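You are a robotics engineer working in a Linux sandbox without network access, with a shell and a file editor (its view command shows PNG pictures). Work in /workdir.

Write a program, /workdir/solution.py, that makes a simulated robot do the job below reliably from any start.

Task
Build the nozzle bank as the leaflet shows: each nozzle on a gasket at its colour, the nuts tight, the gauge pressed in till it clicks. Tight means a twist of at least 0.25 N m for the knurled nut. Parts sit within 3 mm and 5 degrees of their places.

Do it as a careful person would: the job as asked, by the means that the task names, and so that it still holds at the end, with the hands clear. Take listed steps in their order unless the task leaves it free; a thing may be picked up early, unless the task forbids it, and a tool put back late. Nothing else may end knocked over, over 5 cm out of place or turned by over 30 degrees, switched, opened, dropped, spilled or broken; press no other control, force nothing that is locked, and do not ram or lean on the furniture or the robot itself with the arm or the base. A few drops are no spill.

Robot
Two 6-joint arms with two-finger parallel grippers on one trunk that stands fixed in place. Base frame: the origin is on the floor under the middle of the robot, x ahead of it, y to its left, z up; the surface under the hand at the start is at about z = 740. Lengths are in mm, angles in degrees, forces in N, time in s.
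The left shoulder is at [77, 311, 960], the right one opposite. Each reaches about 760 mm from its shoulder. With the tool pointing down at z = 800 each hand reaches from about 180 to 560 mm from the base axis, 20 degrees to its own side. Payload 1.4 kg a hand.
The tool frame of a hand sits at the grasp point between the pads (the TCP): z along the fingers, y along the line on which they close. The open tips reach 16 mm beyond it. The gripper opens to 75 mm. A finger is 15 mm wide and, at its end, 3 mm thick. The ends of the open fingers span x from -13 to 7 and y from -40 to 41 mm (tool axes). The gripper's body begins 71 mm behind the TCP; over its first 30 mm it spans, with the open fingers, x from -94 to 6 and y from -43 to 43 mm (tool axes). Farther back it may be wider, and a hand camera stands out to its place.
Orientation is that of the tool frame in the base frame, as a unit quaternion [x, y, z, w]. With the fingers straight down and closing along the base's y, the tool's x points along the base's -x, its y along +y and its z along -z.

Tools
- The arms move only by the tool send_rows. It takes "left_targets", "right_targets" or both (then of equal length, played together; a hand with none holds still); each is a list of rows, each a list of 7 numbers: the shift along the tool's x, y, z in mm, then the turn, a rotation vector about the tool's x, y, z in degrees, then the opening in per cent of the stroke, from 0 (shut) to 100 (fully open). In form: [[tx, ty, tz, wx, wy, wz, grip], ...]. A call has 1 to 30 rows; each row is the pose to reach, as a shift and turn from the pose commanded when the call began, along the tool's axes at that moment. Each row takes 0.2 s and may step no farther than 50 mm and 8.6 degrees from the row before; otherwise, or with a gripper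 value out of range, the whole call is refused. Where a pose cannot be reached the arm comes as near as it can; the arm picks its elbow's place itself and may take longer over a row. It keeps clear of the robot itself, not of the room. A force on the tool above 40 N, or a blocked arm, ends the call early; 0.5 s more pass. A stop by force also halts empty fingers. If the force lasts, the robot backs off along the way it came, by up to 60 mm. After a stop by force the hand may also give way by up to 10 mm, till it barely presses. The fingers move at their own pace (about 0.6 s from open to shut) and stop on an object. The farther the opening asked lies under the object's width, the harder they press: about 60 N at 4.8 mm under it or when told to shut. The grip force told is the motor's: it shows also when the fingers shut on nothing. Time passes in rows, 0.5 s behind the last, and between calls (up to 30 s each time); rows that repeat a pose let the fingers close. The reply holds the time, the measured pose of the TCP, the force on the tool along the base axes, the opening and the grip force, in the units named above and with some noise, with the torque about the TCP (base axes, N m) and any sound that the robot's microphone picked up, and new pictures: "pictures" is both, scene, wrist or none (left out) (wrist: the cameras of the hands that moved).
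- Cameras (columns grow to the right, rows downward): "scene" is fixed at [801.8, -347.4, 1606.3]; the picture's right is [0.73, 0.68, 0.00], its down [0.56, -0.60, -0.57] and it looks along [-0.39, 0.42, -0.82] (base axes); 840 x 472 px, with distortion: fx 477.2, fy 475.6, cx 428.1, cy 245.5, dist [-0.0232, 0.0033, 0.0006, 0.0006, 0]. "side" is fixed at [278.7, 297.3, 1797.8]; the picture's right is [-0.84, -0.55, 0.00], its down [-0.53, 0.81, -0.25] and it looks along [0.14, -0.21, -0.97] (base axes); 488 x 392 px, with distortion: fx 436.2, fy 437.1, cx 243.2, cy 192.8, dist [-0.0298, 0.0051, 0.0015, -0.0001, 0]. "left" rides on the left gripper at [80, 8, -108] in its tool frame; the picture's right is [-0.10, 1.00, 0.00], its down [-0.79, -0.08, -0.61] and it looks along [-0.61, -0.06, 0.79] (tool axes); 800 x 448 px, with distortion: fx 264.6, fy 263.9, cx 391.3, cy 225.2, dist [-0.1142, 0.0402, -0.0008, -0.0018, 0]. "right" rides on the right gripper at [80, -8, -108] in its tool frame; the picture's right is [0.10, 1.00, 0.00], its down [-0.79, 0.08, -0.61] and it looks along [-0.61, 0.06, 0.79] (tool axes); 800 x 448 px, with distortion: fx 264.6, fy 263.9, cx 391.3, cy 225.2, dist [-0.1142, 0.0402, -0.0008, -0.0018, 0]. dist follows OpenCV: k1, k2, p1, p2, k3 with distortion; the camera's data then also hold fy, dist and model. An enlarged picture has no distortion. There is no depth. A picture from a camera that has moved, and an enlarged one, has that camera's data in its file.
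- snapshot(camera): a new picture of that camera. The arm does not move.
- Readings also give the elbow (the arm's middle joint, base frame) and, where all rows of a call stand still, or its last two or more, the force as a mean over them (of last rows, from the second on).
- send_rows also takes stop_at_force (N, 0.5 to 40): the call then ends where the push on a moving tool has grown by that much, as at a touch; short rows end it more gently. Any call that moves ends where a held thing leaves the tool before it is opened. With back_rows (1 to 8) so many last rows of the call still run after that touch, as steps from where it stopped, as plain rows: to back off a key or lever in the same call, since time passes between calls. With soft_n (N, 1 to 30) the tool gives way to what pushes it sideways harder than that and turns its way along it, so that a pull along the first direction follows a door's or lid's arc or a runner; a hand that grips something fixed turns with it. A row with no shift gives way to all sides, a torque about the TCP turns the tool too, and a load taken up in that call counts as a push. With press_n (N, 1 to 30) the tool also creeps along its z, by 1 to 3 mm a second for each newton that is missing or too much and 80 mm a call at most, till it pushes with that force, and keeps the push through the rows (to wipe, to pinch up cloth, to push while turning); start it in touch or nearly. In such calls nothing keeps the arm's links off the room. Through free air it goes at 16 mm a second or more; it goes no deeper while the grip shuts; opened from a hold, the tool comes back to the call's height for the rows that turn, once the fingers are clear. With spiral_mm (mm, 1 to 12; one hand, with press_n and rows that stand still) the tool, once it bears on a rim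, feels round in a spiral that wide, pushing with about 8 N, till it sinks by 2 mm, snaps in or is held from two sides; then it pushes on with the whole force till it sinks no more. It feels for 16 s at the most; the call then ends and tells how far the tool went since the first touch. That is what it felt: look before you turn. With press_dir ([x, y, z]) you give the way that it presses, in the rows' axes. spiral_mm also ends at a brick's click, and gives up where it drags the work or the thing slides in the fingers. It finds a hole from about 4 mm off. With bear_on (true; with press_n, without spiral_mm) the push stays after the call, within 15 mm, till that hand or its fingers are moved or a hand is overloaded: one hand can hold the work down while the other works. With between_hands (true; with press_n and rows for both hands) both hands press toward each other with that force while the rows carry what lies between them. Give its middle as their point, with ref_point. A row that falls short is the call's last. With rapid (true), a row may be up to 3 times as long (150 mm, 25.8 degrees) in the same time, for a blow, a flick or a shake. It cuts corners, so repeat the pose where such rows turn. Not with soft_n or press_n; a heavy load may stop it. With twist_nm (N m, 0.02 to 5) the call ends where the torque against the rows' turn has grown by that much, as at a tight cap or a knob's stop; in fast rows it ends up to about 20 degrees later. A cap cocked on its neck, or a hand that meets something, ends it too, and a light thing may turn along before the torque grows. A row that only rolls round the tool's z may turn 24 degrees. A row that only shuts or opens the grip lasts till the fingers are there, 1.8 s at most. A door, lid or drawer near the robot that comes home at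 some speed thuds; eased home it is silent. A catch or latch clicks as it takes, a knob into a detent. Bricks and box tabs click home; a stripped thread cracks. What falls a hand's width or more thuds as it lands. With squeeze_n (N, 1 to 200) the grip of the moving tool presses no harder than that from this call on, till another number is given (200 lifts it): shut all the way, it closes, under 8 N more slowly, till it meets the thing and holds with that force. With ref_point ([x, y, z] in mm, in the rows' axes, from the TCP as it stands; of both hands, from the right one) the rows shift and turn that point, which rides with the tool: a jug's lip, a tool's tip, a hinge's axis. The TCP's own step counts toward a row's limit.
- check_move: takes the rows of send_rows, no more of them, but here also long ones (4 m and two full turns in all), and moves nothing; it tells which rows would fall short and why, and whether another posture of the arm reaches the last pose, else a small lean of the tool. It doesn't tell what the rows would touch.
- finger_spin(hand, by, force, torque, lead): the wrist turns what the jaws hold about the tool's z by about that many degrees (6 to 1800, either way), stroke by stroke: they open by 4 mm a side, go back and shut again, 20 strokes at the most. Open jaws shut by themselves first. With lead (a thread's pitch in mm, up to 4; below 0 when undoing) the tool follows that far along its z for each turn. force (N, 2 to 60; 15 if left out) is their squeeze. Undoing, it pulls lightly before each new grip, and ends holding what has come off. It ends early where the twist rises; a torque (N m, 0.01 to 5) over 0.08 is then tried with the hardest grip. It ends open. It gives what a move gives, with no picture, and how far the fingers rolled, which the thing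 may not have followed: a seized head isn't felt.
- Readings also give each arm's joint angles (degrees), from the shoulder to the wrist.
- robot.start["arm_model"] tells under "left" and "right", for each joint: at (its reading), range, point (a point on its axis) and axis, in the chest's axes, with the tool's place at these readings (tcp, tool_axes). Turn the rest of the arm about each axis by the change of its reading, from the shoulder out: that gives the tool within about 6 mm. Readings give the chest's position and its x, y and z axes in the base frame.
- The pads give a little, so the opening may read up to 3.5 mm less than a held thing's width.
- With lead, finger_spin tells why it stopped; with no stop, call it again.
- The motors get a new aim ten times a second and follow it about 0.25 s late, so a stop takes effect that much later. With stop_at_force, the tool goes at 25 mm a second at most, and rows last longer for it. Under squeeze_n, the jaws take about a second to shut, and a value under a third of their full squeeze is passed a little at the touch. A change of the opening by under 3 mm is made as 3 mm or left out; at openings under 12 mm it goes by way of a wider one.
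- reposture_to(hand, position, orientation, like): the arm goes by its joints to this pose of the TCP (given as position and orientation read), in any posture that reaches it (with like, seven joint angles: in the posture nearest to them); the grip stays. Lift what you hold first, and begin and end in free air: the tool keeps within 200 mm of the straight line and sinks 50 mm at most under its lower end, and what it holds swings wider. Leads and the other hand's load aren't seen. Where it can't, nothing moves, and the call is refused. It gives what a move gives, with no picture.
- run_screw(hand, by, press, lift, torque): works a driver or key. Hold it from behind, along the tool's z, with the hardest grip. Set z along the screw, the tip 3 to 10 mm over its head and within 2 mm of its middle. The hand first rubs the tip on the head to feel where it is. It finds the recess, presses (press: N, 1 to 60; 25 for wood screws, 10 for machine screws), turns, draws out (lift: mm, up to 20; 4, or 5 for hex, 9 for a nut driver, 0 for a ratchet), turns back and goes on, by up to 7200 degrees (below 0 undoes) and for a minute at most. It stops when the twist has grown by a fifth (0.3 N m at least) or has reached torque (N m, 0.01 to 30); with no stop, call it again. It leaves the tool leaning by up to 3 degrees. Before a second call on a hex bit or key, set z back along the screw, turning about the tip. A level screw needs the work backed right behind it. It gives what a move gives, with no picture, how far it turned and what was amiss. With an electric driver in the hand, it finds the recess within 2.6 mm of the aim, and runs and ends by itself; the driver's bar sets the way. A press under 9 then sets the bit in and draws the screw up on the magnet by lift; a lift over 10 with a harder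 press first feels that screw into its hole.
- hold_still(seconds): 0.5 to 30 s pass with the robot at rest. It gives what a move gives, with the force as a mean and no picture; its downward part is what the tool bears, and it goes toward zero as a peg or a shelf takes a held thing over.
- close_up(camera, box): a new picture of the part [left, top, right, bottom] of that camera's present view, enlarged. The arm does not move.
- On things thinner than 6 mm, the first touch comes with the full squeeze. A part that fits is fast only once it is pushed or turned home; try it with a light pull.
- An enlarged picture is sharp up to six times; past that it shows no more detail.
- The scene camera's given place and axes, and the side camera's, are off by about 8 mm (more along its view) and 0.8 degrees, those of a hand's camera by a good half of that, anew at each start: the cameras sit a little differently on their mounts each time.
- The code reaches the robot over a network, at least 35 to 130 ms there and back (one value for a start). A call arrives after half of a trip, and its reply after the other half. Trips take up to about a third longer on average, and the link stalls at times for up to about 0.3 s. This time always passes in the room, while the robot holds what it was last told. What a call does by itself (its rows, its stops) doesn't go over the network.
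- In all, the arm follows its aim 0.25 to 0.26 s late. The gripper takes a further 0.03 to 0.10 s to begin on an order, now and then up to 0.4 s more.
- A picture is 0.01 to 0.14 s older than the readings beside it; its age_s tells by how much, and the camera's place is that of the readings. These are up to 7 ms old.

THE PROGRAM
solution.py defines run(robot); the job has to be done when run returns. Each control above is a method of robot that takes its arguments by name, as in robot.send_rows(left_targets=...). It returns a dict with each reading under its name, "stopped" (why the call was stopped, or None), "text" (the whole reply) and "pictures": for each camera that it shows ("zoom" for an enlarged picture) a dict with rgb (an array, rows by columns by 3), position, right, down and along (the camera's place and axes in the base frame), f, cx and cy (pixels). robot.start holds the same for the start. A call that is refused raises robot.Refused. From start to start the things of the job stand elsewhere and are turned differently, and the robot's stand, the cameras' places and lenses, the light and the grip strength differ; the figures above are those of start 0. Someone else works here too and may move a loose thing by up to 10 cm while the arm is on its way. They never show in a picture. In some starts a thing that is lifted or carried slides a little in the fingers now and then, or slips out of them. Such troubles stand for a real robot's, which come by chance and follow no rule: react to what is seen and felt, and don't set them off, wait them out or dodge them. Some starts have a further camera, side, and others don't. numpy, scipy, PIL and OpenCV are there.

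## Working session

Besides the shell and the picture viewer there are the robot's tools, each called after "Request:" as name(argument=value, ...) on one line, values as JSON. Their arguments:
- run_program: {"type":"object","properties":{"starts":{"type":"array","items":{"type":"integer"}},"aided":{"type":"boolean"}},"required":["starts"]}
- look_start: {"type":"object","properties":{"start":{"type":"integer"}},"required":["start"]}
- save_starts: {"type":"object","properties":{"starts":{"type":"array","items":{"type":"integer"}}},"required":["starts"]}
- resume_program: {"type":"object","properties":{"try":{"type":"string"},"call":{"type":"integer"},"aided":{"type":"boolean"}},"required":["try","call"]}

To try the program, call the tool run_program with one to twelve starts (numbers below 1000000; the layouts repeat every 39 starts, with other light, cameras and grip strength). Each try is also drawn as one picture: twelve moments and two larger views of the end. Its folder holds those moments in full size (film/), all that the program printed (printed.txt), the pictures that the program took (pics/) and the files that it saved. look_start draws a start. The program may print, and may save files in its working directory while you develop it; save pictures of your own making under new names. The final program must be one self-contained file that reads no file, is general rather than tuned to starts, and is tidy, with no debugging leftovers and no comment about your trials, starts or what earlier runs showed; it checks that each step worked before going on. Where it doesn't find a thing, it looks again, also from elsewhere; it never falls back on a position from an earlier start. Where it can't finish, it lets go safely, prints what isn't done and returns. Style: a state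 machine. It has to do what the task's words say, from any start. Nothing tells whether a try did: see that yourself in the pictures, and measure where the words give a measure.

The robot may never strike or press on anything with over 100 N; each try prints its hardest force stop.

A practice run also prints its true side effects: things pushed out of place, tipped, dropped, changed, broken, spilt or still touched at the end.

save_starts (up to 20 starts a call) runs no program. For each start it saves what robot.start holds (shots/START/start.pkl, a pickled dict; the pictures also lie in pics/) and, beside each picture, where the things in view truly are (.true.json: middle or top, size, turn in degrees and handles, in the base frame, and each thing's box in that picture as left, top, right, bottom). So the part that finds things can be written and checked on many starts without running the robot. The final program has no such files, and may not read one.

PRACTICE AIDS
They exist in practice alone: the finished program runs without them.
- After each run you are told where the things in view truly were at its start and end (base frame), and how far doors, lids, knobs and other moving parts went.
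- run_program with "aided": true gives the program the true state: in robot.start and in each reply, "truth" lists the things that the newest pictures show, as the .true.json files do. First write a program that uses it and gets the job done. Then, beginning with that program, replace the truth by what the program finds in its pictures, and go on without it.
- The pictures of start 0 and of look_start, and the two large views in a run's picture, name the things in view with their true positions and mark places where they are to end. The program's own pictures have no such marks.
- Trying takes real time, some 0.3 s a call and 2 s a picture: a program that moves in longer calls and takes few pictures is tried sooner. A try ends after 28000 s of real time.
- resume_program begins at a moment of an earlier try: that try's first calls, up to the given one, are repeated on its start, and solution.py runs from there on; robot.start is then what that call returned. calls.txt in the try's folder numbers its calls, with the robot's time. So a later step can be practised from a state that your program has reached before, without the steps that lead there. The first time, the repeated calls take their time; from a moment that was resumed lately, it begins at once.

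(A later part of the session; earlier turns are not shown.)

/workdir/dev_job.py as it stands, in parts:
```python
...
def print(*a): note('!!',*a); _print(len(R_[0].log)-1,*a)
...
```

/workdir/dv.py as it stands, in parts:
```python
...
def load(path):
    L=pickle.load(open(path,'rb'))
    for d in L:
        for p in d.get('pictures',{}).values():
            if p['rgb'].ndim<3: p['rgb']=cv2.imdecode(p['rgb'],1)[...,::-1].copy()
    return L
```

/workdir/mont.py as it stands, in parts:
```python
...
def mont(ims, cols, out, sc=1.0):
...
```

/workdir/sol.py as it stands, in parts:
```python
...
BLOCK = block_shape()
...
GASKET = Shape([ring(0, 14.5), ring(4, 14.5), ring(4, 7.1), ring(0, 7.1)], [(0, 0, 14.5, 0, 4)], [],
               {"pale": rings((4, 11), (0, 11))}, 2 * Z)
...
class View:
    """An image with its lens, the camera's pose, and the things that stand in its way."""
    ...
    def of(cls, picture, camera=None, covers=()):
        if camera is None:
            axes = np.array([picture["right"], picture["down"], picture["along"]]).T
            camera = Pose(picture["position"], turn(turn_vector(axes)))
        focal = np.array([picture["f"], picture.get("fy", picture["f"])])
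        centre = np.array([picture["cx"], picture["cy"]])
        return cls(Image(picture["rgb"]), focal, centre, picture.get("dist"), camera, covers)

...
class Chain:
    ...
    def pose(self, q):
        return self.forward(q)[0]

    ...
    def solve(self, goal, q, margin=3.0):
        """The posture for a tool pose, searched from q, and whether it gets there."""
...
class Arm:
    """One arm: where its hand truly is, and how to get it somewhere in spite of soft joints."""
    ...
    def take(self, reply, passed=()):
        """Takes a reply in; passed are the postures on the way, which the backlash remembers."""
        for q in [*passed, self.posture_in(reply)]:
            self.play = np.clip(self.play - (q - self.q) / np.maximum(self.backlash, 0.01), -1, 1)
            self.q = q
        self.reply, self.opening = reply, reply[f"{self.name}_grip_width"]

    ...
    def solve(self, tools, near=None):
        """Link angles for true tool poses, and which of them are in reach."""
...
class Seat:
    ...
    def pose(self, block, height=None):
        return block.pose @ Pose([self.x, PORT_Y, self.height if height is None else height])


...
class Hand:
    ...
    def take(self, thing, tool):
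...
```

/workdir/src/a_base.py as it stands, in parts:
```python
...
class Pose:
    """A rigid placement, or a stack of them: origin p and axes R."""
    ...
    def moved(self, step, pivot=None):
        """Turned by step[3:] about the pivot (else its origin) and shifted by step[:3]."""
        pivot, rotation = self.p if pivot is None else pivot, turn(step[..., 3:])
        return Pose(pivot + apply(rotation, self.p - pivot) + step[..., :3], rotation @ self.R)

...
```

```bash
cd /workdir; cat src/h_skills.py src/i_job.py; cat dev_job.py dev_rec.py devlib.py build.py
```

```text
# ---------------------------------------------------------------------------- skills

# Where a hand looks from, for the left arm: x, y, z, yaw, tilt and opening.
SURVEY = [(330, 330, 950, -5, 0, 75), (280, 250, 915, -20, -20, 50), (400, 440, 900, 5, 5, 30),
          (520, 380, 920, -10, 22, 70), (470, 260, 900, -40, 25, 60), (330, 90, 890, -50, -10, 40),
          (420, 60, 900, -20, 20, 75), (330, -40, 890, -20, 12, 55), (310, 200, 890, 35, -8, 35)]
PARK = (270, 460, 980, 35, 0)
BLOCK_WEIGHT = 15.0
CORNERS = grid([-1, 1], [-1, 1], [-1, 1])


class Lost(Setback):
    """A thing is not where it was thought to be."""


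class Hand:
    """What one arm can do at the bench."""

    def __init__(self, arm, world):
        self.arm, self.world, self.parked = arm, world, False

    def go(self, tool):
        links, reached = self.arm.solve(tool)
        if not reached:
            raise Setback(f"the {self.arm.name} arm does not reach that far")
        self.parked = False
        self.world.travel(self.arm, links)

    def go_to_post(self, x, y, z, yaw, tilt):
        self.go(Pose([x, self.arm.side * y, z], tool_axes(self.arm.side * yaw, tilt)))

    def park(self):
        if not self.parked:
            self.go_to_post(*PARK)
            self.parked = True

    # Looking.

    def survey(self):
        """Views of this arm's side of the bench; the first ones also calibrate the arm."""
        shots = []
        for *post, opening in SURVEY:
            self.arm.grip = opening / 0.75
            self.go_to_post(*post)
            shots.append(self.arm.shoot())
        if len(self.arm.sightings) < 5:
            self.calibrate(shots)
        return [self.arm.view_of(shot) for shot in shots]

    def calibrate(self, shots):
        arm, board = self.arm, self.world.board.pose
        arm.find_mount(shots)
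        for shot in shots:
            view, count = arm.view_of(shot), len(arm.sightings)
            spread = [15, 15, 10, 3, 3, 4] if count == 0 else [6, 6, 5, 1.2, 1.2, 1.5] if count < 3 else [3, 3, 3, 0.6, 0.6, 0.6]
            matcher = Matcher([Sight(view, STOCKED_BOARD, [(BEAM, Pose())])], view.camera.p)
            fit = matcher.find([board], spread, 500 if count else 2500, 3)
            if fit.score > 0.55 and fit.shown > (0.15 if count else 0.5):
                arm.calibrate(shot, board @ fit.pose.inverse() @ view.camera, fit.information)
        if len(arm.sightings) < 5:
            raise Setback(f"the {arm.name} camera has not found the board")

    def covers(self, thing):
        held = self.arm.held
        return self.world.covers([thing]) + ([(held.shape, self.arm.tool @ held.in_hand)] if held else [])

    def find_block(self, views):
        block = self.world.block
        matcher = Matcher([Sight(view, BLOCK, self.covers(block)) for view in views])
        lean = 0.25 if block.pose.tilt < 1.5 else 2
        fit = matcher.find([block.pose], [2.5, 2.5, 1.5, lean, lean, 1])
        if fit.score < FOUND:
            raise Lost("the block is not where it was")
        block.pose = fit.pose

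    def find_part(self, part, view, spread):
        sight = Sight(view.crop(part.middle, 50), part.shape, self.covers(part))
        return Matcher([sight]).find([part.pose], spread)

    def find_loose(self, part):
        """Looks at a loose part once more, and tells how far it is from where it was thought."""
        before, lean = part.pose, 6 if part.port or 1 < part.pose.tilt < 45 else 1.5
        fit = self.find_part(part, self.arm.look(), [4, 4, 0.25 * lean + 0.5, lean, lean, 6 * (before.tilt > 45)])
        if fit.score < FOUND:
            raise Lost(f"the {part.name} is not where it was")
        part.pose = fit.pose if part.port else self.world.at_rest(part.shape, fit.pose)

    def find_in_hand(self, view):
        """Where the held part sits in the fingers now."""
        part, tool = self.arm.held, self.arm.tool
        sight = Sight(view.within(tool), part.shape)
        grip_point = part.in_hand(GRIPS[part.shape].point)
        fit = Matcher([sight], grip_point).find([part.in_hand], [3, 0.5, 3, 2, 7, 2], 600, 3)
        if fit.score < 0.3:
            raise Setback(f"the {part.name} does not sit in the fingers as it should")
        part.in_hand = fit.pose

    # Taking and letting go.

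    def tool_for(self, pose, like):
        """The tool pose, close to another, that has the held thing stand at a pose."""
        in_hand = self.arm.held.in_hand
        axes = swing(like.R @ in_hand.axis, pose.axis) @ like.R
        return Pose(pose.p - axes @ in_hand.p, axes)

    def holding(self):
        held = self.arm.held
        return bool(held) and self.arm.grip == 0 and -6 < self.arm.opening - GRIPS[held.shape].width < 3.5

    def check_hold(self):
        if not self.holding():
            raise Lost(f"the {self.arm.held.name} is not in the fingers")

    def reach_round(self, thing, tool):
        """Brings the open fingers round a thing, after a last look at it."""
        arm, grip, planned = self.arm, GRIPS[thing.shape], thing.pose
        arm.grip = grip.opening / 0.75
        self.go(tool.shifted(-LOOK_BACK * tool.axis))
        if thing.shape is BLOCK:
            self.find_block([arm.look()])
        else:
            self.find_loose(thing)
        axes = swing(planned.axis, thing.pose.axis) @ tool.R
        tool = Pose(thing.pose(grip.point) - axes @ grip.pad, axes)
        if norm(thing.pose(grip.point) - planned(grip.point)) > 12 or angle(planned.axis, thing.pose.axis) > 14:
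            raise Setback(f"the {thing.name} stands a little differently")
        arm.settle(tool.shifted(-grip.above * tool.axis), -12 * tool.axis, 1.3, grip.pad, 4)
        arm.slide(tool, 4)
        miss = tool.inverse()(arm.tool(grip.pad)) - grip.pad
        if (abs(miss) > [4, 4, 4.5]).any():
            raise Setback(f"the fingers did not get round the {thing.name}")

    def take(self, thing, tool):
        arm, grip = self.arm, GRIPS[thing.shape]
        self.reach_round(thing, tool)
        arm.set_opening(0, squeeze_n=grip.squeeze)
        in_hand = arm.tool.inverse() @ thing.pose
        thing.in_hand = in_hand.shifted(-in_hand(grip.point)[1] * Y)
        arm.held, thing.port = thing, None
        self.check_hold()

    def pick(self, part, tool):
        self.take(part, tool)
        self.arm.slide(self.arm.tool.shifted(22 * Z), 5)
        self.check_hold()

    def let_go(self):
        arm, thing = self.arm, self.arm.held
        thing.pose, thing.in_hand, arm.held, arm.load = arm.tool @ thing.in_hand, None, None, 0.0
        arm.set_opening(GRIPS[thing.shape].opening)

    def step_back(self):
        tool = self.arm.tool
        self.arm.slide(tool.shifted(-LOOK_BACK * tool.axis), 6)

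    def set_down(self, tool):
        """Stands the held part on the bench, with the tool about at that pose."""
        arm, part = self.arm, self.arm.held
        self.go(tool.shifted(22 * Z))
        self.check_hold()
        self.find_in_hand(arm.look())
        pose = tool @ part.in_hand
        if part.shape is GAUGE and pose.tilt < 20:
            tool = self.tool_for(Pose(pose.p), tool)
            pose = tool @ part.in_hand
        arm.slide(tool.shifted(self.world.grounded(part.shape, pose).p - pose.p - 2 * Z), 3, hold=2)
        self.let_go()
        self.step_back()
        tilt = min(part.shape.rests, key=lambda rest: abs(rest - part.pose.tilt))
        part.pose = self.world.rest(part.shape, part.middle, tilt, azimuth(part.pose.axis))
        self.find_loose(part)

    # Work on the block.

    def look_at_work(self, seat):
        """Finds the held part and the block in one view, and a close one of the seat."""
        arm, part, block = self.arm, self.arm.held, self.world.block
        wide = arm.look()
        self.check_hold()
        places = [(arm.tool @ part.in_hand)(part.shape.middle), seat.pose(block).p]
        close = arm.zoom(np.vstack([place + 22 * CORNERS for place in places]))
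        self.find_in_hand(close.crop(places[0], 40, 4))
        self.find_block([wide, close.crop(places[1], 60)])
        for other in self.world.parts:
            if other.port:
                other.pose = Seat(other.port, other.shape, other.fast).pose(block)

    def insert(self, seat, like):
        """Lowers the held part over its guide; tells how far above its seat it has stopped."""
        arm, part, block = self.arm, self.arm.held, self.world.block
        self.go(self.tool_for(seat.pose(block, seat.entry + 16), like))
        self.look_at_work(seat)
        arm.settle(self.tool_for(seat.pose(block, seat.entry + 3.5), like), 12 * Z, 0.7, part.in_hand.p)
        goal = self.tool_for(seat.pose(block, seat.height + seat.spare), like)
        arm.slide(goal, 3)
        for radius in (1.5, 2.5):
            if self.height_over(goal) < 3:
                break
            circle = goal.shifted(radius * heading(np.arange(0, 721, 60)) * (np.arange(13) < 12)[:, None])
            arm.follow(arm.solve(circle, np.tile(arm.links, (13, 1)))[0])
        return self.height_over(goal)

    def height_over(self, goal):
        point = self.arm.held.in_hand.p
        return (self.arm.tool(point) - goal(point))[2]

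    def seat_part(self, seat, like):
        part = self.arm.held
        for _ in range(3):
            if self.insert(seat, like) < 3.5 + 12 * (part.shape is GAUGE):
                break
            self.arm.slide(self.tool_for(seat.pose(self.world.block, seat.entry + 16), like), 5)
        else:
            raise Setback(f"the {part.name} does not go on")
        if part.shape is GAUGE:
            part.fast = self.press()
        self.let_go()
        self.step_back()
        self.check_seat(part, seat)

    def press(self):
        """Pushes the held gauge down, harder and harder, till it clicks."""
        arm, clicked = self.arm, False
        goal = arm.straight(arm.tool.shifted(-3 * Z), 5)[-1]
        for low, high in ((0, 10), (10, 18), (18, 25), (25, 31)):
            arm.follow([goal] * 5, -np.linspace(low, high, 6)[1:, None] * Z)
            clicked = "click" in arm.reply["text"]
            if clicked:
                break
        arm.follow([arm.links] * 6, -np.linspace(high, 0, 7)[1:, None] * Z)
        return clicked

    def check_seat(self, part, seat):
        """Looks whether a part sits where it belongs."""
        block, view = self.world.block, self.arm.look()
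        part.pose = seat.pose(block)
        self.find_block([view])
        part.pose = seat.pose(block)
        close = self.arm.zoom(part.middle + 28 * CORNERS)
        fit = self.find_part(part, close, [2, 2, 3, 3, 3, 0])
        off = part.pose.inverse() @ fit.pose
        if fit.score < FOUND or norm(off.p[:2]) > 3 or abs(off.p[2]) > 4 or off.tilt > 6:
            raise Lost(f"the {part.name} does not sit right")
        part.port = seat.port

    def tighten(self, nut, tool):
        arm = self.arm
        self.reach_round(nut, tool)
        for _ in range(3):
            arm.take(arm.robot.finger_spin(hand=arm.name, by=1080, force=20, torque=0.4, lead=1.5))
            print(arm.reply["text"][:400])
            if arm.reply["stopped"] or "twist" in arm.reply["text"]:
                nut.fast = True
                break
        arm.grip = GRIPS[NUT].opening / 0.75
        arm.back_off(LOOK_BACK)
        self.check_seat(nut, Seat(nut.port, NUT, nut.fast))

    def carry_block(self, transfer, station, height):
        arm, block = self.arm, self.world.block
        self.take(block, transfer.take)
        start, arm.load = arm.tool, BLOCK_WEIGHT
        rise = height - block.pose.p[2]
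        tools = start.shifted(rise * Z + np.outer([0, 12, 25, 45, 70], unit((arm.base - start.p) * [1, 1, 0])))
        raised = tools[np.argmax(arm.solve(tools, np.tile(arm.links, (len(tools), 1)))[1])]
        path = np.vstack([[arm.links] * 5, arm.straight(raised, 5)])
        arm.follow(path, np.linspace(-1, len(path) / 5 - 1, len(path)).clip(None, 0)[:, None] * arm.load * Z)
        self.check_hold()
        self.find_in_hand(arm.look())
        print('hang', (arm.tool @ block.in_hand).minus(raised @ start.inverse() @ block.pose), arm.tool.minus(raised))
        arm.load += np.clip(0.2 * (raised.p - arm.tool.p)[2], -4, 4)
        arm.slide(self.tool_for(Pose(np.r_[(raised @ block.in_hand).p[:2], height]), raised), 5)
        over = self.tool_for(station.shifted((height - TABLE_Z) * Z), transfer.put)
        arm.slide(over, 12)
        self.check_hold()
        self.find_in_hand(arm.look())
        print('over', (arm.tool @ block.in_hand).minus(station))
        path = arm.straight(self.tool_for(station.shifted(-3 * Z), transfer.put), 5)
        shares = np.r_[np.zeros(len(path)), np.linspace(0, 1, 8)]
        arm.follow([*path, *[path[-1]] * 8], -shares[:, None] * arm.load * Z)
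        self.let_go()
        self.step_back()
        block.pose = level(*block.pose.p[:2], TABLE_Z, block.pose.yaw)
        self.find_block([arm.look()])


# ---------------------------------------------------------------------------- the job

class Job:
    """The state machine. Each state is a method that returns the next one, or None at the end."""

    def __init__(self, robot):
        self.robot, self.arms = robot, [Arm(robot, name) for name in ("left", "right")]
        self.world = self.hand = None
        self.tries = Counter()

    def run(self):
        state = self.find_bench
        while state:
            try:
                state = state()
            except (Setback, self.robot.Refused) as setback:
                print(f"Setback: {setback}")
                self.tries["setbacks"] += 1
                self.lost = isinstance(setback, Lost)
                state = self.recover if self.tries["setbacks"] < 3 else None

    def use(self, arm):
        """The hand of that arm, with the other one out of its way."""
        for hand in self.hands:
            if hand.arm is not arm:
                self.hand = hand
                hand.park()
        self.hand = self.hands[self.arms.index(arm)]
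        return self.hand

    def find_bench(self):
        board = find_board(View.of(self.robot.start["pictures"]["scene"])).pose
        self.world = World(level(*board.p[:2], BOARD_Z, board.yaw))
        self.planner = Planner(self.world, self.arms)
        self.hands = [Hand(arm, self.world) for arm in self.arms]
        return self.survey

    def survey(self):
        world = self.world
        search = Search(world, [view for arm in self.arms for view in self.use(arm).survey()])
        search.beam()
        fit = search.block()
        if fit.score < FOUND:
            raise Lost("the block is nowhere to be seen")
        world.block.pose = fit.pose
        loose = [part for part in world.parts if not part.port]
        for part in loose:
            part.pose = None
        search.parts(loose)
        return self.choose

    def choose(self):
        """Picks the next step in the leaflet's order."""
        world, block = self.world, self.world.block
        if block.pose.tilt > 2 or not np.isfinite(self.planner.in_reach(block.pose)):
            return self.fetch_block
        ports = sorted(PORT_X, key=lambda port: -block.pose([PORT_X[port], 0, 0])[1])
        for group, places in ((world.gaskets, ports), (world.nozzles, ports), (world.nuts, ports), ([world.gauge], ["socket"])):
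            for port in places:
                seated = [part for part in group if part.port == port]
                if seated and seated[0].shape is NUT and not seated[0].fast:
                    self.part = seated[0]
                    return self.tighten
                if not seated:
                    fitting = [part for part in group if not part.port and (group is not world.nozzles or port in part.name)]
                    self.part = max((p for p in fitting if p.pose is not None), key=lambda p: p.middle[1], default=None)
                    self.seat = Seat(port, fitting[0].shape)
                    if not self.part:
                        raise Lost(f"no {fitting[0].name} has been found")
                    return self.fetch_part
        return self.finish

    def fetch_block(self):
        for station, blockers in self.planner.stations():
            transfer = self.planner.block_transfer(station)
            if transfer and blockers:
                self.part, self.seat = blockers[0], None
                self.transfer = self.planner.next_transfer(self.part, None, [Thing("station", BLOCK, station)])
                if self.transfer:
                    return self.pick
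            elif transfer:
                self.use(transfer.arm).carry_block(transfer, station, self.planner.carry_height(station))
                return self.choose
        raise Setback("there is no way to fetch the block")

    def fetch_part(self):
        self.transfer = self.planner.next_transfer(self.part, self.seat)
        if not self.transfer:
            raise Lost(f"there is no way to take the {self.part.name}")
        return self.pick

    def pick(self):
        self.use(self.transfer.arm).pick(self.part, self.transfer.take)
        return self.fit if self.transfer.seat else self.set_down

    def set_down(self):
        self.hand.set_down(self.transfer.put)
        return self.choose

    def fit(self):
        self.hand.seat_part(self.seat, self.transfer.put)
        return self.choose

    def tighten(self):
        transfer = self.planner.spin(self.part)
        self.use(transfer.arm).tighten(self.part, transfer.take)
        return self.choose

    def recover(self):
        hand = self.hand
        if hand.arm.held:
            hand.let_go()
        hand.arm.back_off(LOOK_BACK)
        return self.survey

    def finish(self):
        for hand in self.hands:
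            hand.park()


def run(robot):
    Job(robot).run()
# ---- development hooks
import traceback
def _wrap(cls,name,after=None,before=None):
    f=getattr(cls,name)
    def g(s,*a,**k):
        if before: before(s,*a,**k)
        r=f(s,*a,**k)
        if after: after(s,r,*a,**k)
        return r
    g.__name__=name; setattr(cls,name,g)
R_=[None]; NOTES=[]
def note(*a):
    t=' '.join(str(x) for x in a); NOTES.append(f"{len(R_[0].log)-1} {t}")
def keep(**k): R_[0].log.append(dict(call='keep',**k)) if 0 else R_[0].log[-1].setdefault('keep',[]).append(k)
def _find(s,r,guesses,spread,*a,**k):
    sh=s.sights[0].shape; n={BLOCK:'block',NUT:'nut',GASKET:'gasket',GAUGE:'gauge',BEAM:'beam',STOCKED_BOARD:'board',**{v:k for k,v in NOZZLES.items()}}.get(sh)
    if QUIET[0] or r.pose is None: return
    note('  fit',n,f'{r.score:.2f} {r.shown:.2f}',r.pose.minus(guesses[0]))
    keep(shape=n,pose=(r.pose.p,r.pose.R),guess=(guesses[0].p,guesses[0].R),score=r.score,spread=spread,cam=(s.sights[0].view.camera.p,s.sights[0].view.camera.R),whole=(lambda v:(v.camera.p,v.camera.R))(getattr(s.sights[0].view,'whole',s.sights[0].view)))
QUIET=[0]
_wrap(Matcher,'find',_find)
def _q(v):
    def f(*a,**k): QUIET[0]=v
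    return f
_wrap(Search,'parts',_q(0),_q(1)); _wrap(Hand,'calibrate',_q(0),_q(1))
_wrap(Arm,'settle',lambda s,r,g,*a,**k: note('  settle',s.tool.p-g.p))
_wrap(Arm,'set_opening',lambda s,r,o,**k: note('  shut',s.opening,s.reply[s.name+'_finger_force']) if o==0 else 0)
_wrap(Hand,'insert',lambda s,r,seat,like: note('  insert',seat.port,round(r,1),(seat.pose(s.world.block).inverse()@s.arm.tool@s.arm.held.in_hand).p))
_wrap(Hand,'reach_round',lambda s,r,t,tool: note('  round',s.arm.name,t.name,round(180-tool.tilt),s.arm.tool.inverse()(t.pose(GRIPS[t.shape].point))-GRIPS[t.shape].pad))
for _n in ('survey','fetch_block','pick','set_down','fit','tighten','recover','finish'):
    _wrap(Job,_n,None,lambda s,_n=_n: note(_n.upper(),getattr(getattr(s,'part',0),'name','') if _n!='survey' else ''))
_wrap(Job,'survey',lambda s,r: note('  missing',[p.name for p in s.world.parts if p.pose is None],[len(a.sightings) for a in s.arms]))
_print=print
def print(*a): note('!!',*a); _print(len(R_[0].log)-1,*a)
def run(robot):
    robot=R_[0]=Recorder(robot)
    try: Job(robot).run()
    except Exception: _print(traceback.format_exc()[-1200:])
    finally: robot.save(); open('notes.txt','w').write('\n'.join(NOTES))
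# ---- development recorder
import pickle, time
np.set_printoptions(precision=1,suppress=True,linewidth=220)
class Recorder:
    def __init__(s,robot):
        s._r=robot; s.start=robot.start; s.Refused=robot.Refused; s.log=[]; s.truth=robot.start.get('truth'); s._add('start',{},robot.start)
    def _add(s,name,kw,r):
        d={a:b for a,b in r.items() if a!='pictures'}
        d['pictures']={c:{a:(cv2.imencode('.png',b[...,::-1])[1] if a=='rgb' else b) for a,b in p.items()} for c,p in r.get('pictures',{}).items()}
        d['call']=name; d['kw']=kw; s.log.append(d)
        if r.get('truth'): s.truth=r['truth']
    def __getattr__(s,name):
        def call(**kw):
            r=getattr(s._r,name)(**kw); s._add(name,kw,r); return r
        return call
    def save(s): pickle.dump(s.log,open('log.pkl','wb'))
import build,pickle,json,glob,time,sys
open('/workdir/sol.py','w').write(build.source())
from sol import *
import sol
from dv import load
from mont import mont
from lay import truth
np.set_printoptions(precision=2,suppress=True,linewidth=200)
def overlay(m,pose,sc=2,text=None,im=None,col=(255,0,255)):
    m=m.sights[0] if hasattr(m,'sights') else m
    v=m.view
    if im is None: im=cv2.resize(v.image.rgb[...,::-1],None,fx=sc,fy=sc,interpolation=cv2.INTER_CUBIC)
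    for u in v.project(m.outline(pose)[0]): cv2.circle(im,tuple(np.round(((u+.5)*sc-.5)*8).astype(int)),9,col,-1,cv2.LINE_AA,3)
    if text: cv2.putText(im,text,(3,13),0,.45,(0,0,0),3); cv2.putText(im,text,(3,13),0,.45,(255,255,255),1)
    return im
def board_truth(T):
    b=[t for t in T if 'board' in t['name']]
    if b: return level(*b[0]['centre'][:2],748,b[0]['yaw']+90)
    g=np.array([t['centre'] for t in T if 'gasket' in t['name']]); g=g[np.argsort(-g[:,1])]; yaw=azimuth(g[0]-g[-1])-90
    return level(*(g.mean(0)-about(Z,yaw)@np.mean(BoardShape.POSTS,0))[:2],748,yaw)
import glob,sys
def source(upto='z'): return ''.join(open(f).read() for f in sorted(glob.glob('/workdir/src/*.py')) if f.split('/')[-1][0]<=upto)
if __name__=='__main__':
    s=source()
    for f in sys.argv[1:]: s+='\n\n'+open(f).read()
    open('/workdir/solution.py','w').write(s); open('/workdir/sol.py','w').write(source())
```

```bash
cd /workdir; ls runs/015_start0 runs/015_start0/film; cat dv.py lay.py mont.py; sed -n 40,60p runs/015_start0/calls.txt | cut -c1-220
```

```text
runs/015_start0:
calls.txt
film
film.png
log.pkl
notes.txt
pics
printed.txt
solution.py

runs/015_start0/film:
00_0s.png
01_17s.png
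02_37s.png
03_54s.png
04_97s.png
05_116s.png
06_131s.png
07_158s.png
08_213s.png
09_253s.png
10_298s.png
11_345s.png
import pickle, cv2, numpy as np
from scipy.spatial.transform import Rotation as Rot
np.set_printoptions(precision=2,suppress=True,linewidth=200)
def load(path):
    L=pickle.load(open(path,'rb'))
    for d in L:
        for p in d.get('pictures',{}).values():
            if p['rgb'].ndim<3: p['rgb']=cv2.imdecode(p['rgb'],1)[...,::-1].copy()
    return L
import json,glob,numpy as np,cv2
def truth(s):
    T=[]
    for f in glob.glob(f'shots/{s}/pics/*.true.json'):
        for t in json.load(open(f))['things']:
            if not any(u['name']==t['name'] and u['centre']==t['centre'] for u in T): T.append(t)
    return T
if __name__=='__main__':
  from mont import mont
  ims=[]
  for s in range(29):
    T=truth(s); im=np.full((230,340,3),235,np.uint8); P=lambda x,y:(int(170-(y-50)*.3),int(230-(x-80)*.3))
    cv2.rectangle(im,P(0,395),P(213,-395),(200,200,200),-1)
    for h in (300,-300): cv2.circle(im,P(60,h),int(470*.3),(180,180,180),1)
    T.sort(key=lambda t:-t['size'][0])
    for t in T:
        x,y,z=t['centre']; n=t['name']
        if 'leaflet' in n: continue
        if 'board' in n or 'block' in n:
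            a=np.radians(t['yaw']); u=np.array([np.cos(a),np.sin(a)]); v=u[::-1]*[-1,1]; l,w=np.array(t['size'][:2])/2
            cv2.fillPoly(im,[np.array([P(*(np.array([x,y])+i*l*u+j*w*v)) for i,j in((1,1),(1,-1),(-1,-1),(-1,1))])],(220,180,150) if 'board' in n else (120,120,120))
            if 'block' in n: cv2.circle(im,P(*(np.array([x,y])+l*u)),4,(0,0,255),-1)
        else:
            c={'gasket':(255,255,255),'yellow':(0,200,255),'blue':(255,80,0),'green':(0,160,0),'red noz':(0,0,255),'nut':(0,100,140),'gauge':(0,0,0)}
            cc=[c[k] for k in c if k in n]
            cv2.circle(im,P(x,y),int(t['size'][0]*.15+.5),cc[0] if cc else (255,0,255),-1)
            if t['tilt']>2: cv2.putText(im,str(t['tilt']),(P(x,y)[0]+6,P(x,y)[1]),0,.4,(200,0,200),1)
    cv2.putText(im,f'{s} n={len(T)}',(3,14),0,.5,(0,0,0),1); ims.append(im)
  mont(ims,5,'v/a.png')
import sys, cv2, numpy as np
def mont(ims, cols, out, sc=1.0):
    ims=[cv2.imread(i) if isinstance(i,str) else i for i in ims]
    ims=[cv2.resize(i,None,fx=sc,fy=sc,interpolation=cv2.INTER_AREA if sc<1 else cv2.INTER_CUBIC) for i in ims]
    h=max(i.shape[0] for i in ims); w=max(i.shape[1] for i in ims)
    rows=(len(ims)+cols-1)//cols
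    M=np.zeros((rows*h,cols*w,3),np.uint8)
    for k,i in enumerate(ims):
        M[(k//cols)*h:(k//cols)*h+i.shape[0],(k%cols)*w:(k%cols)*w+i.shape[1]]=i
    cv2.imwrite(out,M)
if __name__=='__main__':
    mont(sys.argv[4:],int(sys.argv[2]),sys.argv[1],float(sys.argv[3]))
40 96.1 s send_rows
41 96.9 s send_rows
42 98.8 s send_rows
43 100.4 s send_rows
44 102.0 s send_rows
45 103.5 s send_rows
46 104.9 s send_rows
47 108.9 s send_rows
48 109.6 s send_rows
49 110.8 s send_rows
50 116.1 s send_rows
51 116.9 s send_rows
52 118.4 s send_rows
53 120.4 s send_rows
54 121.2 s reposture_to
55 124.5 s send_rows
56 125.3 s send_rows
57 127.3 s send_rows
58 128.1 s send_rows
59 130.5 s send_rows
60 131.2 s send_rows
```

View /workdir/runs/015_start0/film.png

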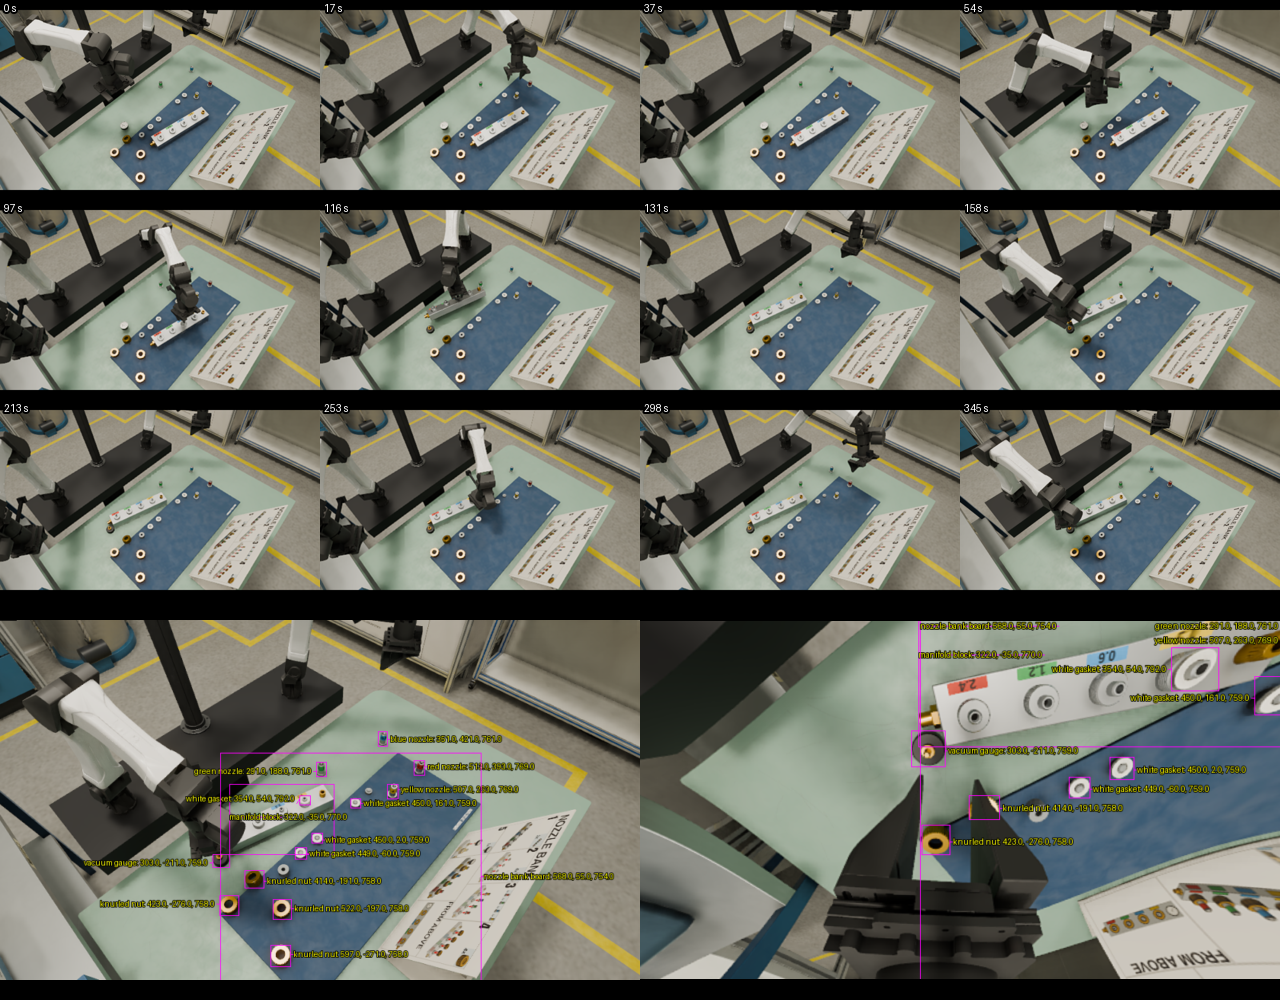

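```bash
cd /workdir; cat > t10.py <<'E'
from devlib import *
L=load('runs/015_start0/log.pkl')
ims=[]
for k in (41,48,51):
    d=L[k]; ims.append(d['pictures']['left']['rgb'][...,::-1])
    print(k,d['time_s'],d['left_position'],d['left_grip_width'],d['left_finger_force'],d['left_force'],d['left_moment'])
    for t in d.get('truth',[]):
        if 'block' in t['name'] or 'gauge' in t['name']: print('   ',{a:b for a,b in t.items() if a in('name','centre','yaw','tilt','size')})
for k in range(44,53): d=L[k]; print(k,d['call'],d['time_s'],d['left_position'],d['left_grip_width'],d['left_force'],d['left_moment'],d['text'][:150].replace('\n',' | ') if 0 else '', [l for l in d['text'].split('\n') if 'sound' in l.lower() or 'heard' in l.lower()])
ims.append(cv2.resize(cv2.imread('runs/015_start0/film/05_116s.png'),(800,448)))
mont(ims,2,'v/a.png',0.8)
E
python3 t10.py
```

```text
41 96.9 [556.6, 57.2, 847.3] 46.0 0.0 [-6.2, 3.3, 1.0] [0.01, 0.01, -0.04]
    {'name': 'manifold block', 'centre': [567.0, 34.0, 778.0], 'size': [347.0, 64.0, 60.0], 'yaw': -104.0, 'tilt': 0}
    {'name': 'vacuum gauge', 'centre': [353.0, -153.0, 759.0], 'size': [41.0, 41.0, 38.0], 'yaw': -28.0, 'tilt': 0}
48 109.6 [574.3, 56.3, 856.7] 31.5 60.2 [-6.2, 3.4, -14.4] [0.11, -0.06, -0.03]
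    {'name': 'manifold block', 'centre': [568.0, 35.0, 829.0], 'size': [347.0, 64.0, 60.0], 'yaw': -104.0, 'tilt': 1}
    {'name': 'vacuum gauge', 'centre': [353.0, -153.0, 759.0], 'size': [41.0, 41.0, 38.0], 'yaw': -28.0, 'tilt': 0}
51 116.9 [307.5, -7.2, 843.9] 31.3 58.0 [4.5, -4.6, -16.5] [0.22, 0.19, -0.05]
    {'name': 'manifold block', 'centre': [306.0, -29.0, 815.0], 'size': [347.0, 64.0, 60.0], 'yaw': -106.0, 'tilt': 25}
    {'name': 'vacuum gauge', 'centre': [303.0, -211.0, 759.0], 'size': [41.0, 41.0, 38.0], 'yaw': -51.0, 'tilt': 180}
44 send_rows 102.0 [569.8, 59.9, 815.3] 46.0 [-7.5, 3.5, 1.1] [-0.03, 0.03, 0.01]  []
45 send_rows 103.5 [571.8, 57.7, 801.7] 46.0 [-15.1, 7.1, 1.0] [-0.08, -0.14, 0.0]  []
46 send_rows 104.9 [572.6, 56.4, 802.3] 31.5 [1.0, -0.9, 2.2] [-0.15, -0.03, 0.0]  []
47 send_rows 108.9 [574.3, 56.3, 856.8] 31.5 [-7.6, 3.0, -14.5] [0.09, -0.1, 0.01]  []
48 send_rows 109.6 [574.3, 56.3, 856.7] 31.5 [-6.2, 3.4, -14.4] [0.11, -0.06, -0.03]  []
49 send_rows 110.8 [571.4, 60.2, 834.6] 31.5 [8.7, -3.7, -16.1] [0.2, 0.03, 0.03]  []
50 send_rows 116.1 [307.5, -7.3, 844.0] 31.3 [4.3, -4.8, -16.8] [0.26, 0.12, -0.08]  []
51 send_rows 116.9 [307.5, -7.2, 843.9] 31.3 [4.5, -4.6, -16.5] [0.22, 0.19, -0.05]  []
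52 send_rows 118.4 [331.3, -37.8, 894.4] 45.3 [0.5, 0.7, -2.7] [0.09, 0.08, -0.07]  []
```

View /workdir/v/a.png

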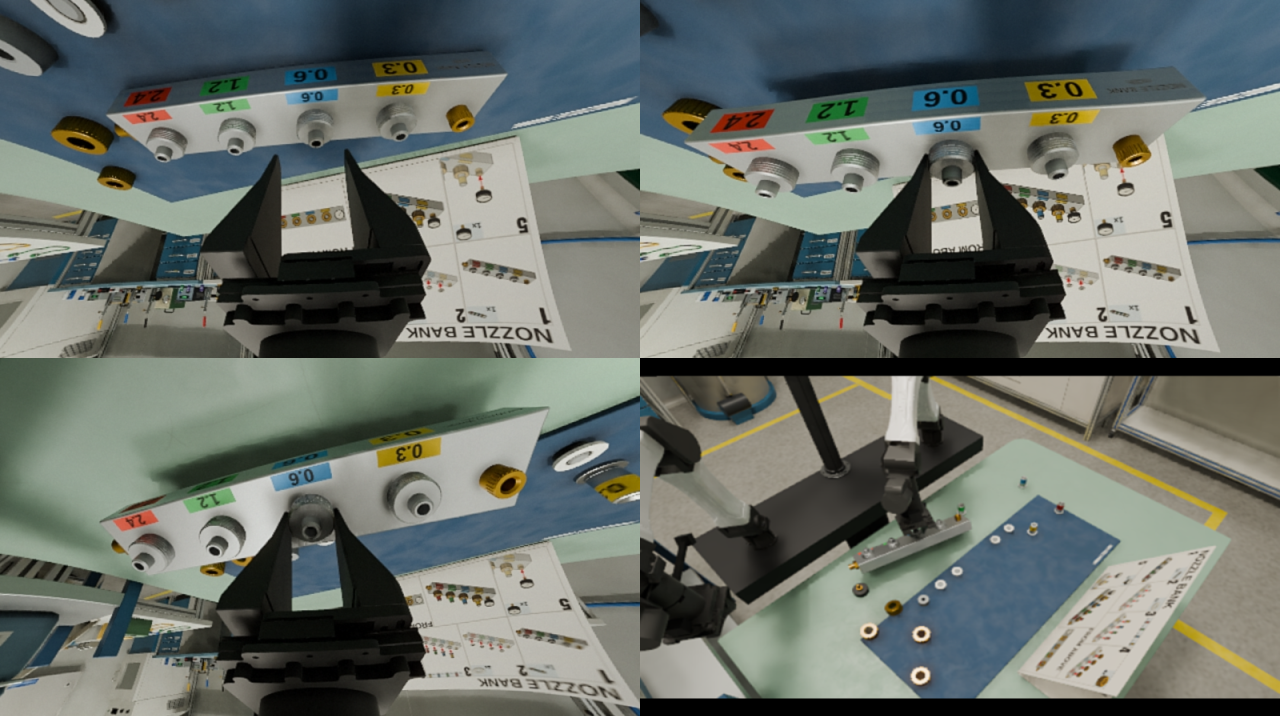

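```bash
cd /workdir; cat > aims.py <<'E'
from devlib import *
class FR:
    def __init__(s,st): s.start=st
def aims(L,name):
    """per call: (k, rows of aims, q measured)"""
    arm=Arm(FR(L[0]),name); ch=arm.chain; aim=arm.q.copy(); out=[]
    for k,d in enumerate(L[1:],1):
        if d['call']=='reposture_to' and d['kw']['hand']==name:
            aim=np.delete(d['kw']['like'],2); arm.take(d); out.append((k,aim[None],arm.q.copy())); continue
        rows=d['kw'].get(name+'_targets')
        if rows is None: continue
        rows=np.array(rows); P=ch.pose(aim)@Pose().moved(rows[:,:6]); A=[]
        for i in range(len(rows)):
            aim,_=ch.solve(P[i],aim,0); A.append(aim)
        arm.take(d); out.append((k,np.array(A),arm.q.copy()))
    return arm,out
if __name__=='__main__':
    L=load('runs/015_start0/log.pkl'); arm,out=aims(L,'left'); q0=None
    for k,A,q in out:
        if 39<=k<=53 or 92<=k<=131:
            print(k,len(A),'dq',(q-q0).round(2),'aim-q',(A[-1]-q).round(2), 'F',L[k]['left_force'])
        q0=q
E
python3 aims.py
```

```text
40 19 dq [ 64.72  48.47 -47.27 -24.92   4.06  14.46] aim-q [ 0.04  1.   -0.43 -0.54  0.28  0.4 ] F [-7.1, 3.5, 0.4]
41 1 dq [ 0.   -0.01  0.01 -0.01  0.02  0.05] aim-q [ 0.04  1.01 -0.45 -0.53  0.25  0.36] F [-6.2, 3.3, 1.0]
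42 6 dq [-1.22  5.85 -4.18 -1.43 -0.58 -0.88] aim-q [ 0.02  0.79 -0.19 -0.75 -0.07 -0.09] F [-7.2, 3.0, 1.5]
43 5 dq [ 0.07 -0.28  0.78 -0.75  0.02  0.25] aim-q [ 0.09  1.01 -0.62 -0.21 -0.06 -0.15] F [-14.0, 5.9, -0.8]
44 5 dq [ 0.18 -0.2   0.32 -0.06  0.03  0.29] aim-q [ 0.06  1.12 -0.68 -0.19 -0.03 -0.33] F [-7.5, 3.5, 1.1]
45 5 dq [ 0.13  3.52 -4.    1.39  0.03 -0.14] aim-q [ 0.07  0.8   0.17 -0.41  0.15 -0.25] F [-15.1, 7.1, 1.0]
46 3 dq [-0.04 -0.09  0.12 -0.37 -0.46 -0.09] aim-q [ 0.11  0.9   0.05 -0.04  0.61 -0.16] F [1.0, -0.9, 2.2]
47 17 dq [  0.06   0.92 -14.1   12.47   0.46   0.07] aim-q [ 0.11 -5.42 -2.07 -5.56 -0.42  0.18] F [-7.6, 3.0, -14.5]
48 1 dq [-0.    0.01  0.   -0.01  0.    0.  ] aim-q [ 0.11 -5.42 -2.07 -5.55 -0.42  0.18] F [-6.2, 3.4, -14.4]
49 2 dq [-0.27  0.62  3.47 -2.27 -0.22 -0.28] aim-q [-0.08 -7.43 -4.13 -4.6  -0.82  0.18] F [8.7, -3.7, -16.1]
50 24 dq [ 26.81 -45.5   78.14 -30.68   5.63  15.4 ] aim-q [ 0.06 -5.89 -2.35 -5.81  0.65  0.79] F [4.3, -4.8, -16.8]
51 1 dq [-0.01 -0.01  0.04 -0.04  0.   -0.  ] aim-q [ 0.07 -5.88 -2.4  -5.77  0.65  0.79] F [4.5, -4.6, -16.5]
52 3 dq [-0.   -4.96 -2.22 -4.3   0.03  0.32] aim-q [ 0.07 -0.92 -0.17 -1.47  0.62  0.47] F [0.5, 0.7, -2.7]
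53 7 dq [ 0.97 -7.07  0.05  5.18  0.76  0.99] aim-q [ 0.27 -1.06  0.18  0.32  0.49  0.46] F [2.4, -0.5, -1.5]
93 13 dq [ 48.48  35.89 -15.44 -20.09  -1.36  13.17] aim-q [-0.03  0.6  -0.12 -0.71 -0.14  0.43] F [-4.0, 0.3, 1.7]
94 1 dq [-0.02  0.    0.   -0.   -0.04 -0.01] aim-q [-0.01  0.59 -0.12 -0.71 -0.1   0.44] F [-4.1, 1.5, 0.3]
95 6 dq [-0.67  2.86  3.73 -6.24  0.35 -0.1 ] aim-q [ 0.18  1.03  0.4  -0.73  0.07 -0.06] F [1.2, 1.0, 1.2]
96 5 dq [ 0.09  0.17 -0.49  0.1   0.12 -0.17] aim-q [ 0.08  1.05  0.6  -0.77  0.15  0.16] F [-0.2, 0.3, 1.6]
97 5 dq [ 0.15  0.51  0.11 -0.46  0.01  0.11] aim-q [ 0.13  0.53  0.68 -0.47  0.13  0.04] F [3.0, 0.0, 1.0]
98 6 dq [ 0.01 -0.74  0.22  0.21 -0.2   0.33] aim-q [ 0.2   0.93  0.47 -0.4   0.31 -0.15] F [0.4, 0.3, 2.3]
99 4 dq [ 0.09  1.    0.44 -0.9   0.03 -0.34] aim-q [ 0.15  0.8   0.45 -0.76  0.47 -0.5 ] F [0.3, -0.5, 1.8]
100 3 dq [ 0.09  0.11  0.56 -0.64  0.22 -0.01] aim-q [ 0.06  0.69 -0.11 -0.12  0.25 -0.49] F [-2.5, 0.3, 1.3]
101 6 dq [ 0.07 -1.87 -1.67  4.   -0.06  0.04] aim-q [ 0.05 -1.48 -0.09  0.27  0.23  0.03] F [0.3, -0.1, -2.0]
102 13 dq [26.88 -9.28  6.07  1.83 -0.38 19.53] aim-q [ 0.13  1.    0.43 -0.64  0.14  0.41] F [-0.1, 0.5, 0.3]
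103 1 dq [ 0.    0.01  0.   -0.01  0.    0.  ] aim-q [ 0.13  0.99  0.43 -0.63  0.14  0.41] F [0.4, -0.5, 2.2]
105 6 dq [-1.79  1.04  2.27 -3.57 -4.25 -1.44] aim-q [ 0.08  0.64  0.67 -0.86 -0.15 -0.06] F [0.1, 0.0, 2.0]
106 5 dq [-0.15 -0.51 -0.04 -0.13 -0.28 -0.11] aim-q [ 0.18  1.13  0.6  -0.7   0.2  -0.05] F [1.1, 1.2, 1.2]
107 5 dq [ 0.09  0.57  0.13 -0.16 -0.03 -0.19] aim-q [ 0.09  0.67  0.83 -0.88  0.25  0.09] F [0.6, 0.3, 2.0]
108 5 dq [-0.18  0.42  0.74 -1.12 -0.02  0.03] aim-q [ 0.14  1.43  0.94 -1.78  0.41  0.12] F [-0.4, 0.6, 4.6]
109 14 dq [-0.2  -0.01 -0.19 -0.08  0.14 -0.41] aim-q [-0.1  -0.32  1.14 -1.7   0.1  -0.27] F [3.9, -2.6, 1.3]
110 14 dq [ 0.15 -0.13  0.17 -0.24  0.32  0.13] aim-q [-0.26 -0.19  0.97 -1.46 -0.18 -0.4 ] F [4.4, -3.1, 0.6]
111 5 dq [-0.05 -1.91 -1.06  3.17 -0.29  0.17] aim-q [-0.1  -0.65 -1.02  0.92 -0.51  0.39] F [0.3, -0.6, -2.3]
112 2 dq [-0.03  0.08 -0.41  0.31 -0.01  0.25] aim-q [-0.2   1.03 -0.62  0.61 -0.5   0.36] F [-0.5, -1.0, 0.2]
113 1 dq [ 0.02  0.02 -0.    0.04  0.04  0.01] aim-q [-0.22  1.   -0.61  0.57 -0.54  0.35] F [-2.4, 1.6, 0.6]
115 8 dq [ -2.58  15.01 -19.37  17.74  -6.51  -4.38] aim-q [ 0.24  0.76  0.87 -0.82  0.01  0.34] F [0.9, 0.8, 2.2]
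116 5 dq [ 0.21 -0.18  0.1   0.05 -0.13  0.3 ] aim-q [ 0.2   0.8   0.86 -0.84  0.24  0.06] F [-0.2, 0.0, 2.5]
117 5 dq [ 0.12  0.4   0.69 -1.07 -0.08  0.05] aim-q [ 0.38  1.46  0.95 -1.59  0.43  0.22] F [6.0, -1.9, 3.9]
118 14 dq [-0.26 -0.23  0.09 -0.19  0.12 -0.2 ] aim-q [-0.08 -0.09  0.86 -1.4   0.26 -0.39] F [4.5, -4.3, 2.0]
119 14 dq [ 0.14  0.33 -0.47  0.32  0.07  0.29] aim-q [-0.22 -0.41  1.33 -1.72  0.36 -0.68] F [6.5, -3.8, 1.4]
120 5 dq [-0.06 -1.15 -1.47  3.03 -0.03 -0.17] aim-q [-0.12 -1.37 -0.17  0.47  0.17 -0.46] F [0.7, -0.3, -2.9]
121 2 dq [-0.02 -0.    0.09 -0.1   0.05 -0.06] aim-q [-0.17 -1.37  0.93 -0.66  0.23 -0.27] F [5.8, -3.7, -0.1]
122 1 dq [0. 0. 0. 0. 0. 0.] aim-q [-0.17 -1.37  0.93 -0.66  0.23 -0.27] F [5.6, -3.1, -1.1]
124 5 dq [ 0.38  0.29  1.79 -2.19  0.92  0.66] aim-q [ 0.14  0.58  0.68 -0.99  0.11  0.02] F [-4.3, 3.2, 1.2]
125 5 dq [ 0.16  0.04 -0.84  0.02  0.08  0.13] aim-q [ 0.29  0.65  1.04 -0.83  0.07  0.06] F [0.4, 1.0, 1.4]
126 5 dq [ 0.12 -0.44  1.09 -0.21  0.01 -0.02] aim-q [ 0.23  0.85  0.59 -0.91  0.06  0.05] F [0.7, 0.3, 1.5]
127 5 dq [-0.16  0.07 -0.12 -0.19 -0.08 -0.51] aim-q [ 0.34  1.04  0.27 -0.61  0.15  0.51] F [-0.8, 1.2, 1.8]
128 5 dq [ 0.12  0.77  0.24 -0.96  0.08  0.6 ] aim-q [ 0.31  1.31  0.84 -1.5   0.21  0.38] F [-1.6, 2.5, 5.1]
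129 14 dq [-0.13 -0.34  0.26 -0.26  0.12 -0.25] aim-q [-0.25 -0.23  0.58 -1.24  0.11 -0.55] F [4.1, -3.8, 1.6]
130 14 dq [-0.08  0.19 -0.34  0.22 -0.24 -0.2 ] aim-q [-0.17 -0.43  0.92 -1.47  0.45 -0.35] F [5.1, -4.6, 1.1]
131 5 dq [-0.03 -1.42 -1.51  3.09 -0.12  0.13] aim-q [-0.06 -1.09 -0.65  0.71  0.18  0.41] F [-0.2, -0.3, -2.3]
```

```bash
cd /workdir; cat > t10.py <<'E'
from devlib import *
L=load('runs/015_start0/log.pkl')
ims=[]
for k in (94,104,114,123):
    d=L[k]; p=list(d['pictures'].values())[0]; im=p['rgb'][...,::-1].copy()
    print(k,d['call'],d['kw'].get('box'))
    for kp in d.get('keep',[]):
        sh={'gasket':GASKET,'block':BLOCK}[kp['shape']]
        v=View.of(p,Pose(*kp['whole'])); pose=Pose(*kp['pose'])
        print('  ',kp['shape'],pose.p,pose.tilt, kp['whole'][0])
        if k==104 and kp['shape']=='block' or kp['shape']=='gasket' and k==94: pass
    ims.append(im)
    for t in d.get('truth',[]):
        if 'block' in t['name'] or 'gasket' in t['name']: print('   T',{a:b for a,b in t.items() if a in('name','centre','yaw','tilt')})
mont(ims,2,'v/a.png',0.8)
E
python3 t10.py
```

```text
94 send_rows None
   gasket [449.46 213.95 758.17] 2.1614765609055864 [371.91 219.39 926.54]
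   T {'name': 'manifold block', 'centre': [322.0, -35.0, 770.0], 'yaw': -108.0, 'tilt': 0}
   T {'name': 'white gasket', 'centre': [450.0, 223.0, 759.0], 'yaw': -90.0, 'tilt': 0}
   T {'name': 'white gasket', 'centre': [450.0, 161.0, 759.0], 'yaw': -90.0, 'tilt': 0}
   T {'name': 'white gasket', 'centre': [450.0, 2.0, 759.0], 'yaw': -90.0, 'tilt': 0}
   T {'name': 'white gasket', 'centre': [449.0, -60.0, 759.0], 'yaw': -88.0, 'tilt': 0}
104 close_up [262, 132, 507, 270]
   gasket [-3.3   0.28 11.82] 175.60119563161444 [  80.76    8.69 -110.96]
   block [326.95 -34.3  740.09] 0.6137002834438144 [271.73  61.97 939.81]
   T {'name': 'manifold block', 'centre': [322.0, -35.0, 770.0], 'yaw': -108.0, 'tilt': 0}
   T {'name': 'white gasket', 'centre': [353.0, 53.0, 821.0], 'yaw': -97.0, 'tilt': 5}
   T {'name': 'white gasket', 'centre': [450.0, 161.0, 759.0], 'yaw': -90.0, 'tilt': 0}
   T {'name': 'white gasket', 'centre': [450.0, 2.0, 759.0], 'yaw': -90.0, 'tilt': 0}
   T {'name': 'white gasket', 'centre': [449.0, -60.0, 759.0], 'yaw': -88.0, 'tilt': 0}
114 close_up [263, 137, 502, 271]
   gasket [-3.51  0.36 11.43] 163.45691456354655 [  80.76    8.69 -110.96]
   block [326.82 -34.08 740.27] 0.5099601943497453 [275.57  70.47 939.07]
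   T {'name': 'manifold block', 'centre': [322.0, -35.0, 770.0], 'yaw': -108.0, 'tilt': 0}
   T {'name': 'white gasket', 'centre': [352.0, 54.0, 819.0], 'yaw': -96.0, 'tilt': 12}
   T {'name': 'white gasket', 'centre': [450.0, 161.0, 759.0], 'yaw': -90.0, 'tilt': 0}
   T {'name': 'white gasket', 'centre': [450.0, 2.0, 759.0], 'yaw': -90.0, 'tilt': 0}
   T {'name': 'white gasket', 'centre': [449.0, -60.0, 759.0], 'yaw': -88.0, 'tilt': 0}
123 close_up [279, 153, 487, 270]
   gasket [-3.33  0.26 11.28] 164.58750189530645 [  80.76    8.69 -110.96]
   block [326.23 -34.03 741.21] 0.2763277216128633 [308.95  67.68 953.44]
   T {'name': 'manifold block', 'centre': [322.0, -35.0, 770.0], 'yaw': -108.0, 'tilt': 0}
   T {'name': 'white gasket', 'centre': [353.0, 53.0, 816.0], 'yaw': -97.0, 'tilt': 2}
   T {'name': 'white gasket', 'centre': [450.0, 161.0, 759.0], 'yaw': -90.0, 'tilt': 0}
   T {'name': 'white gasket', 'centre': [450.0, 2.0, 759.0], 'yaw': -90.0, 'tilt': 0}
   T {'name': 'white gasket', 'centre': [449.0, -60.0, 759.0], 'yaw': -88.0, 'tilt': 0}
```

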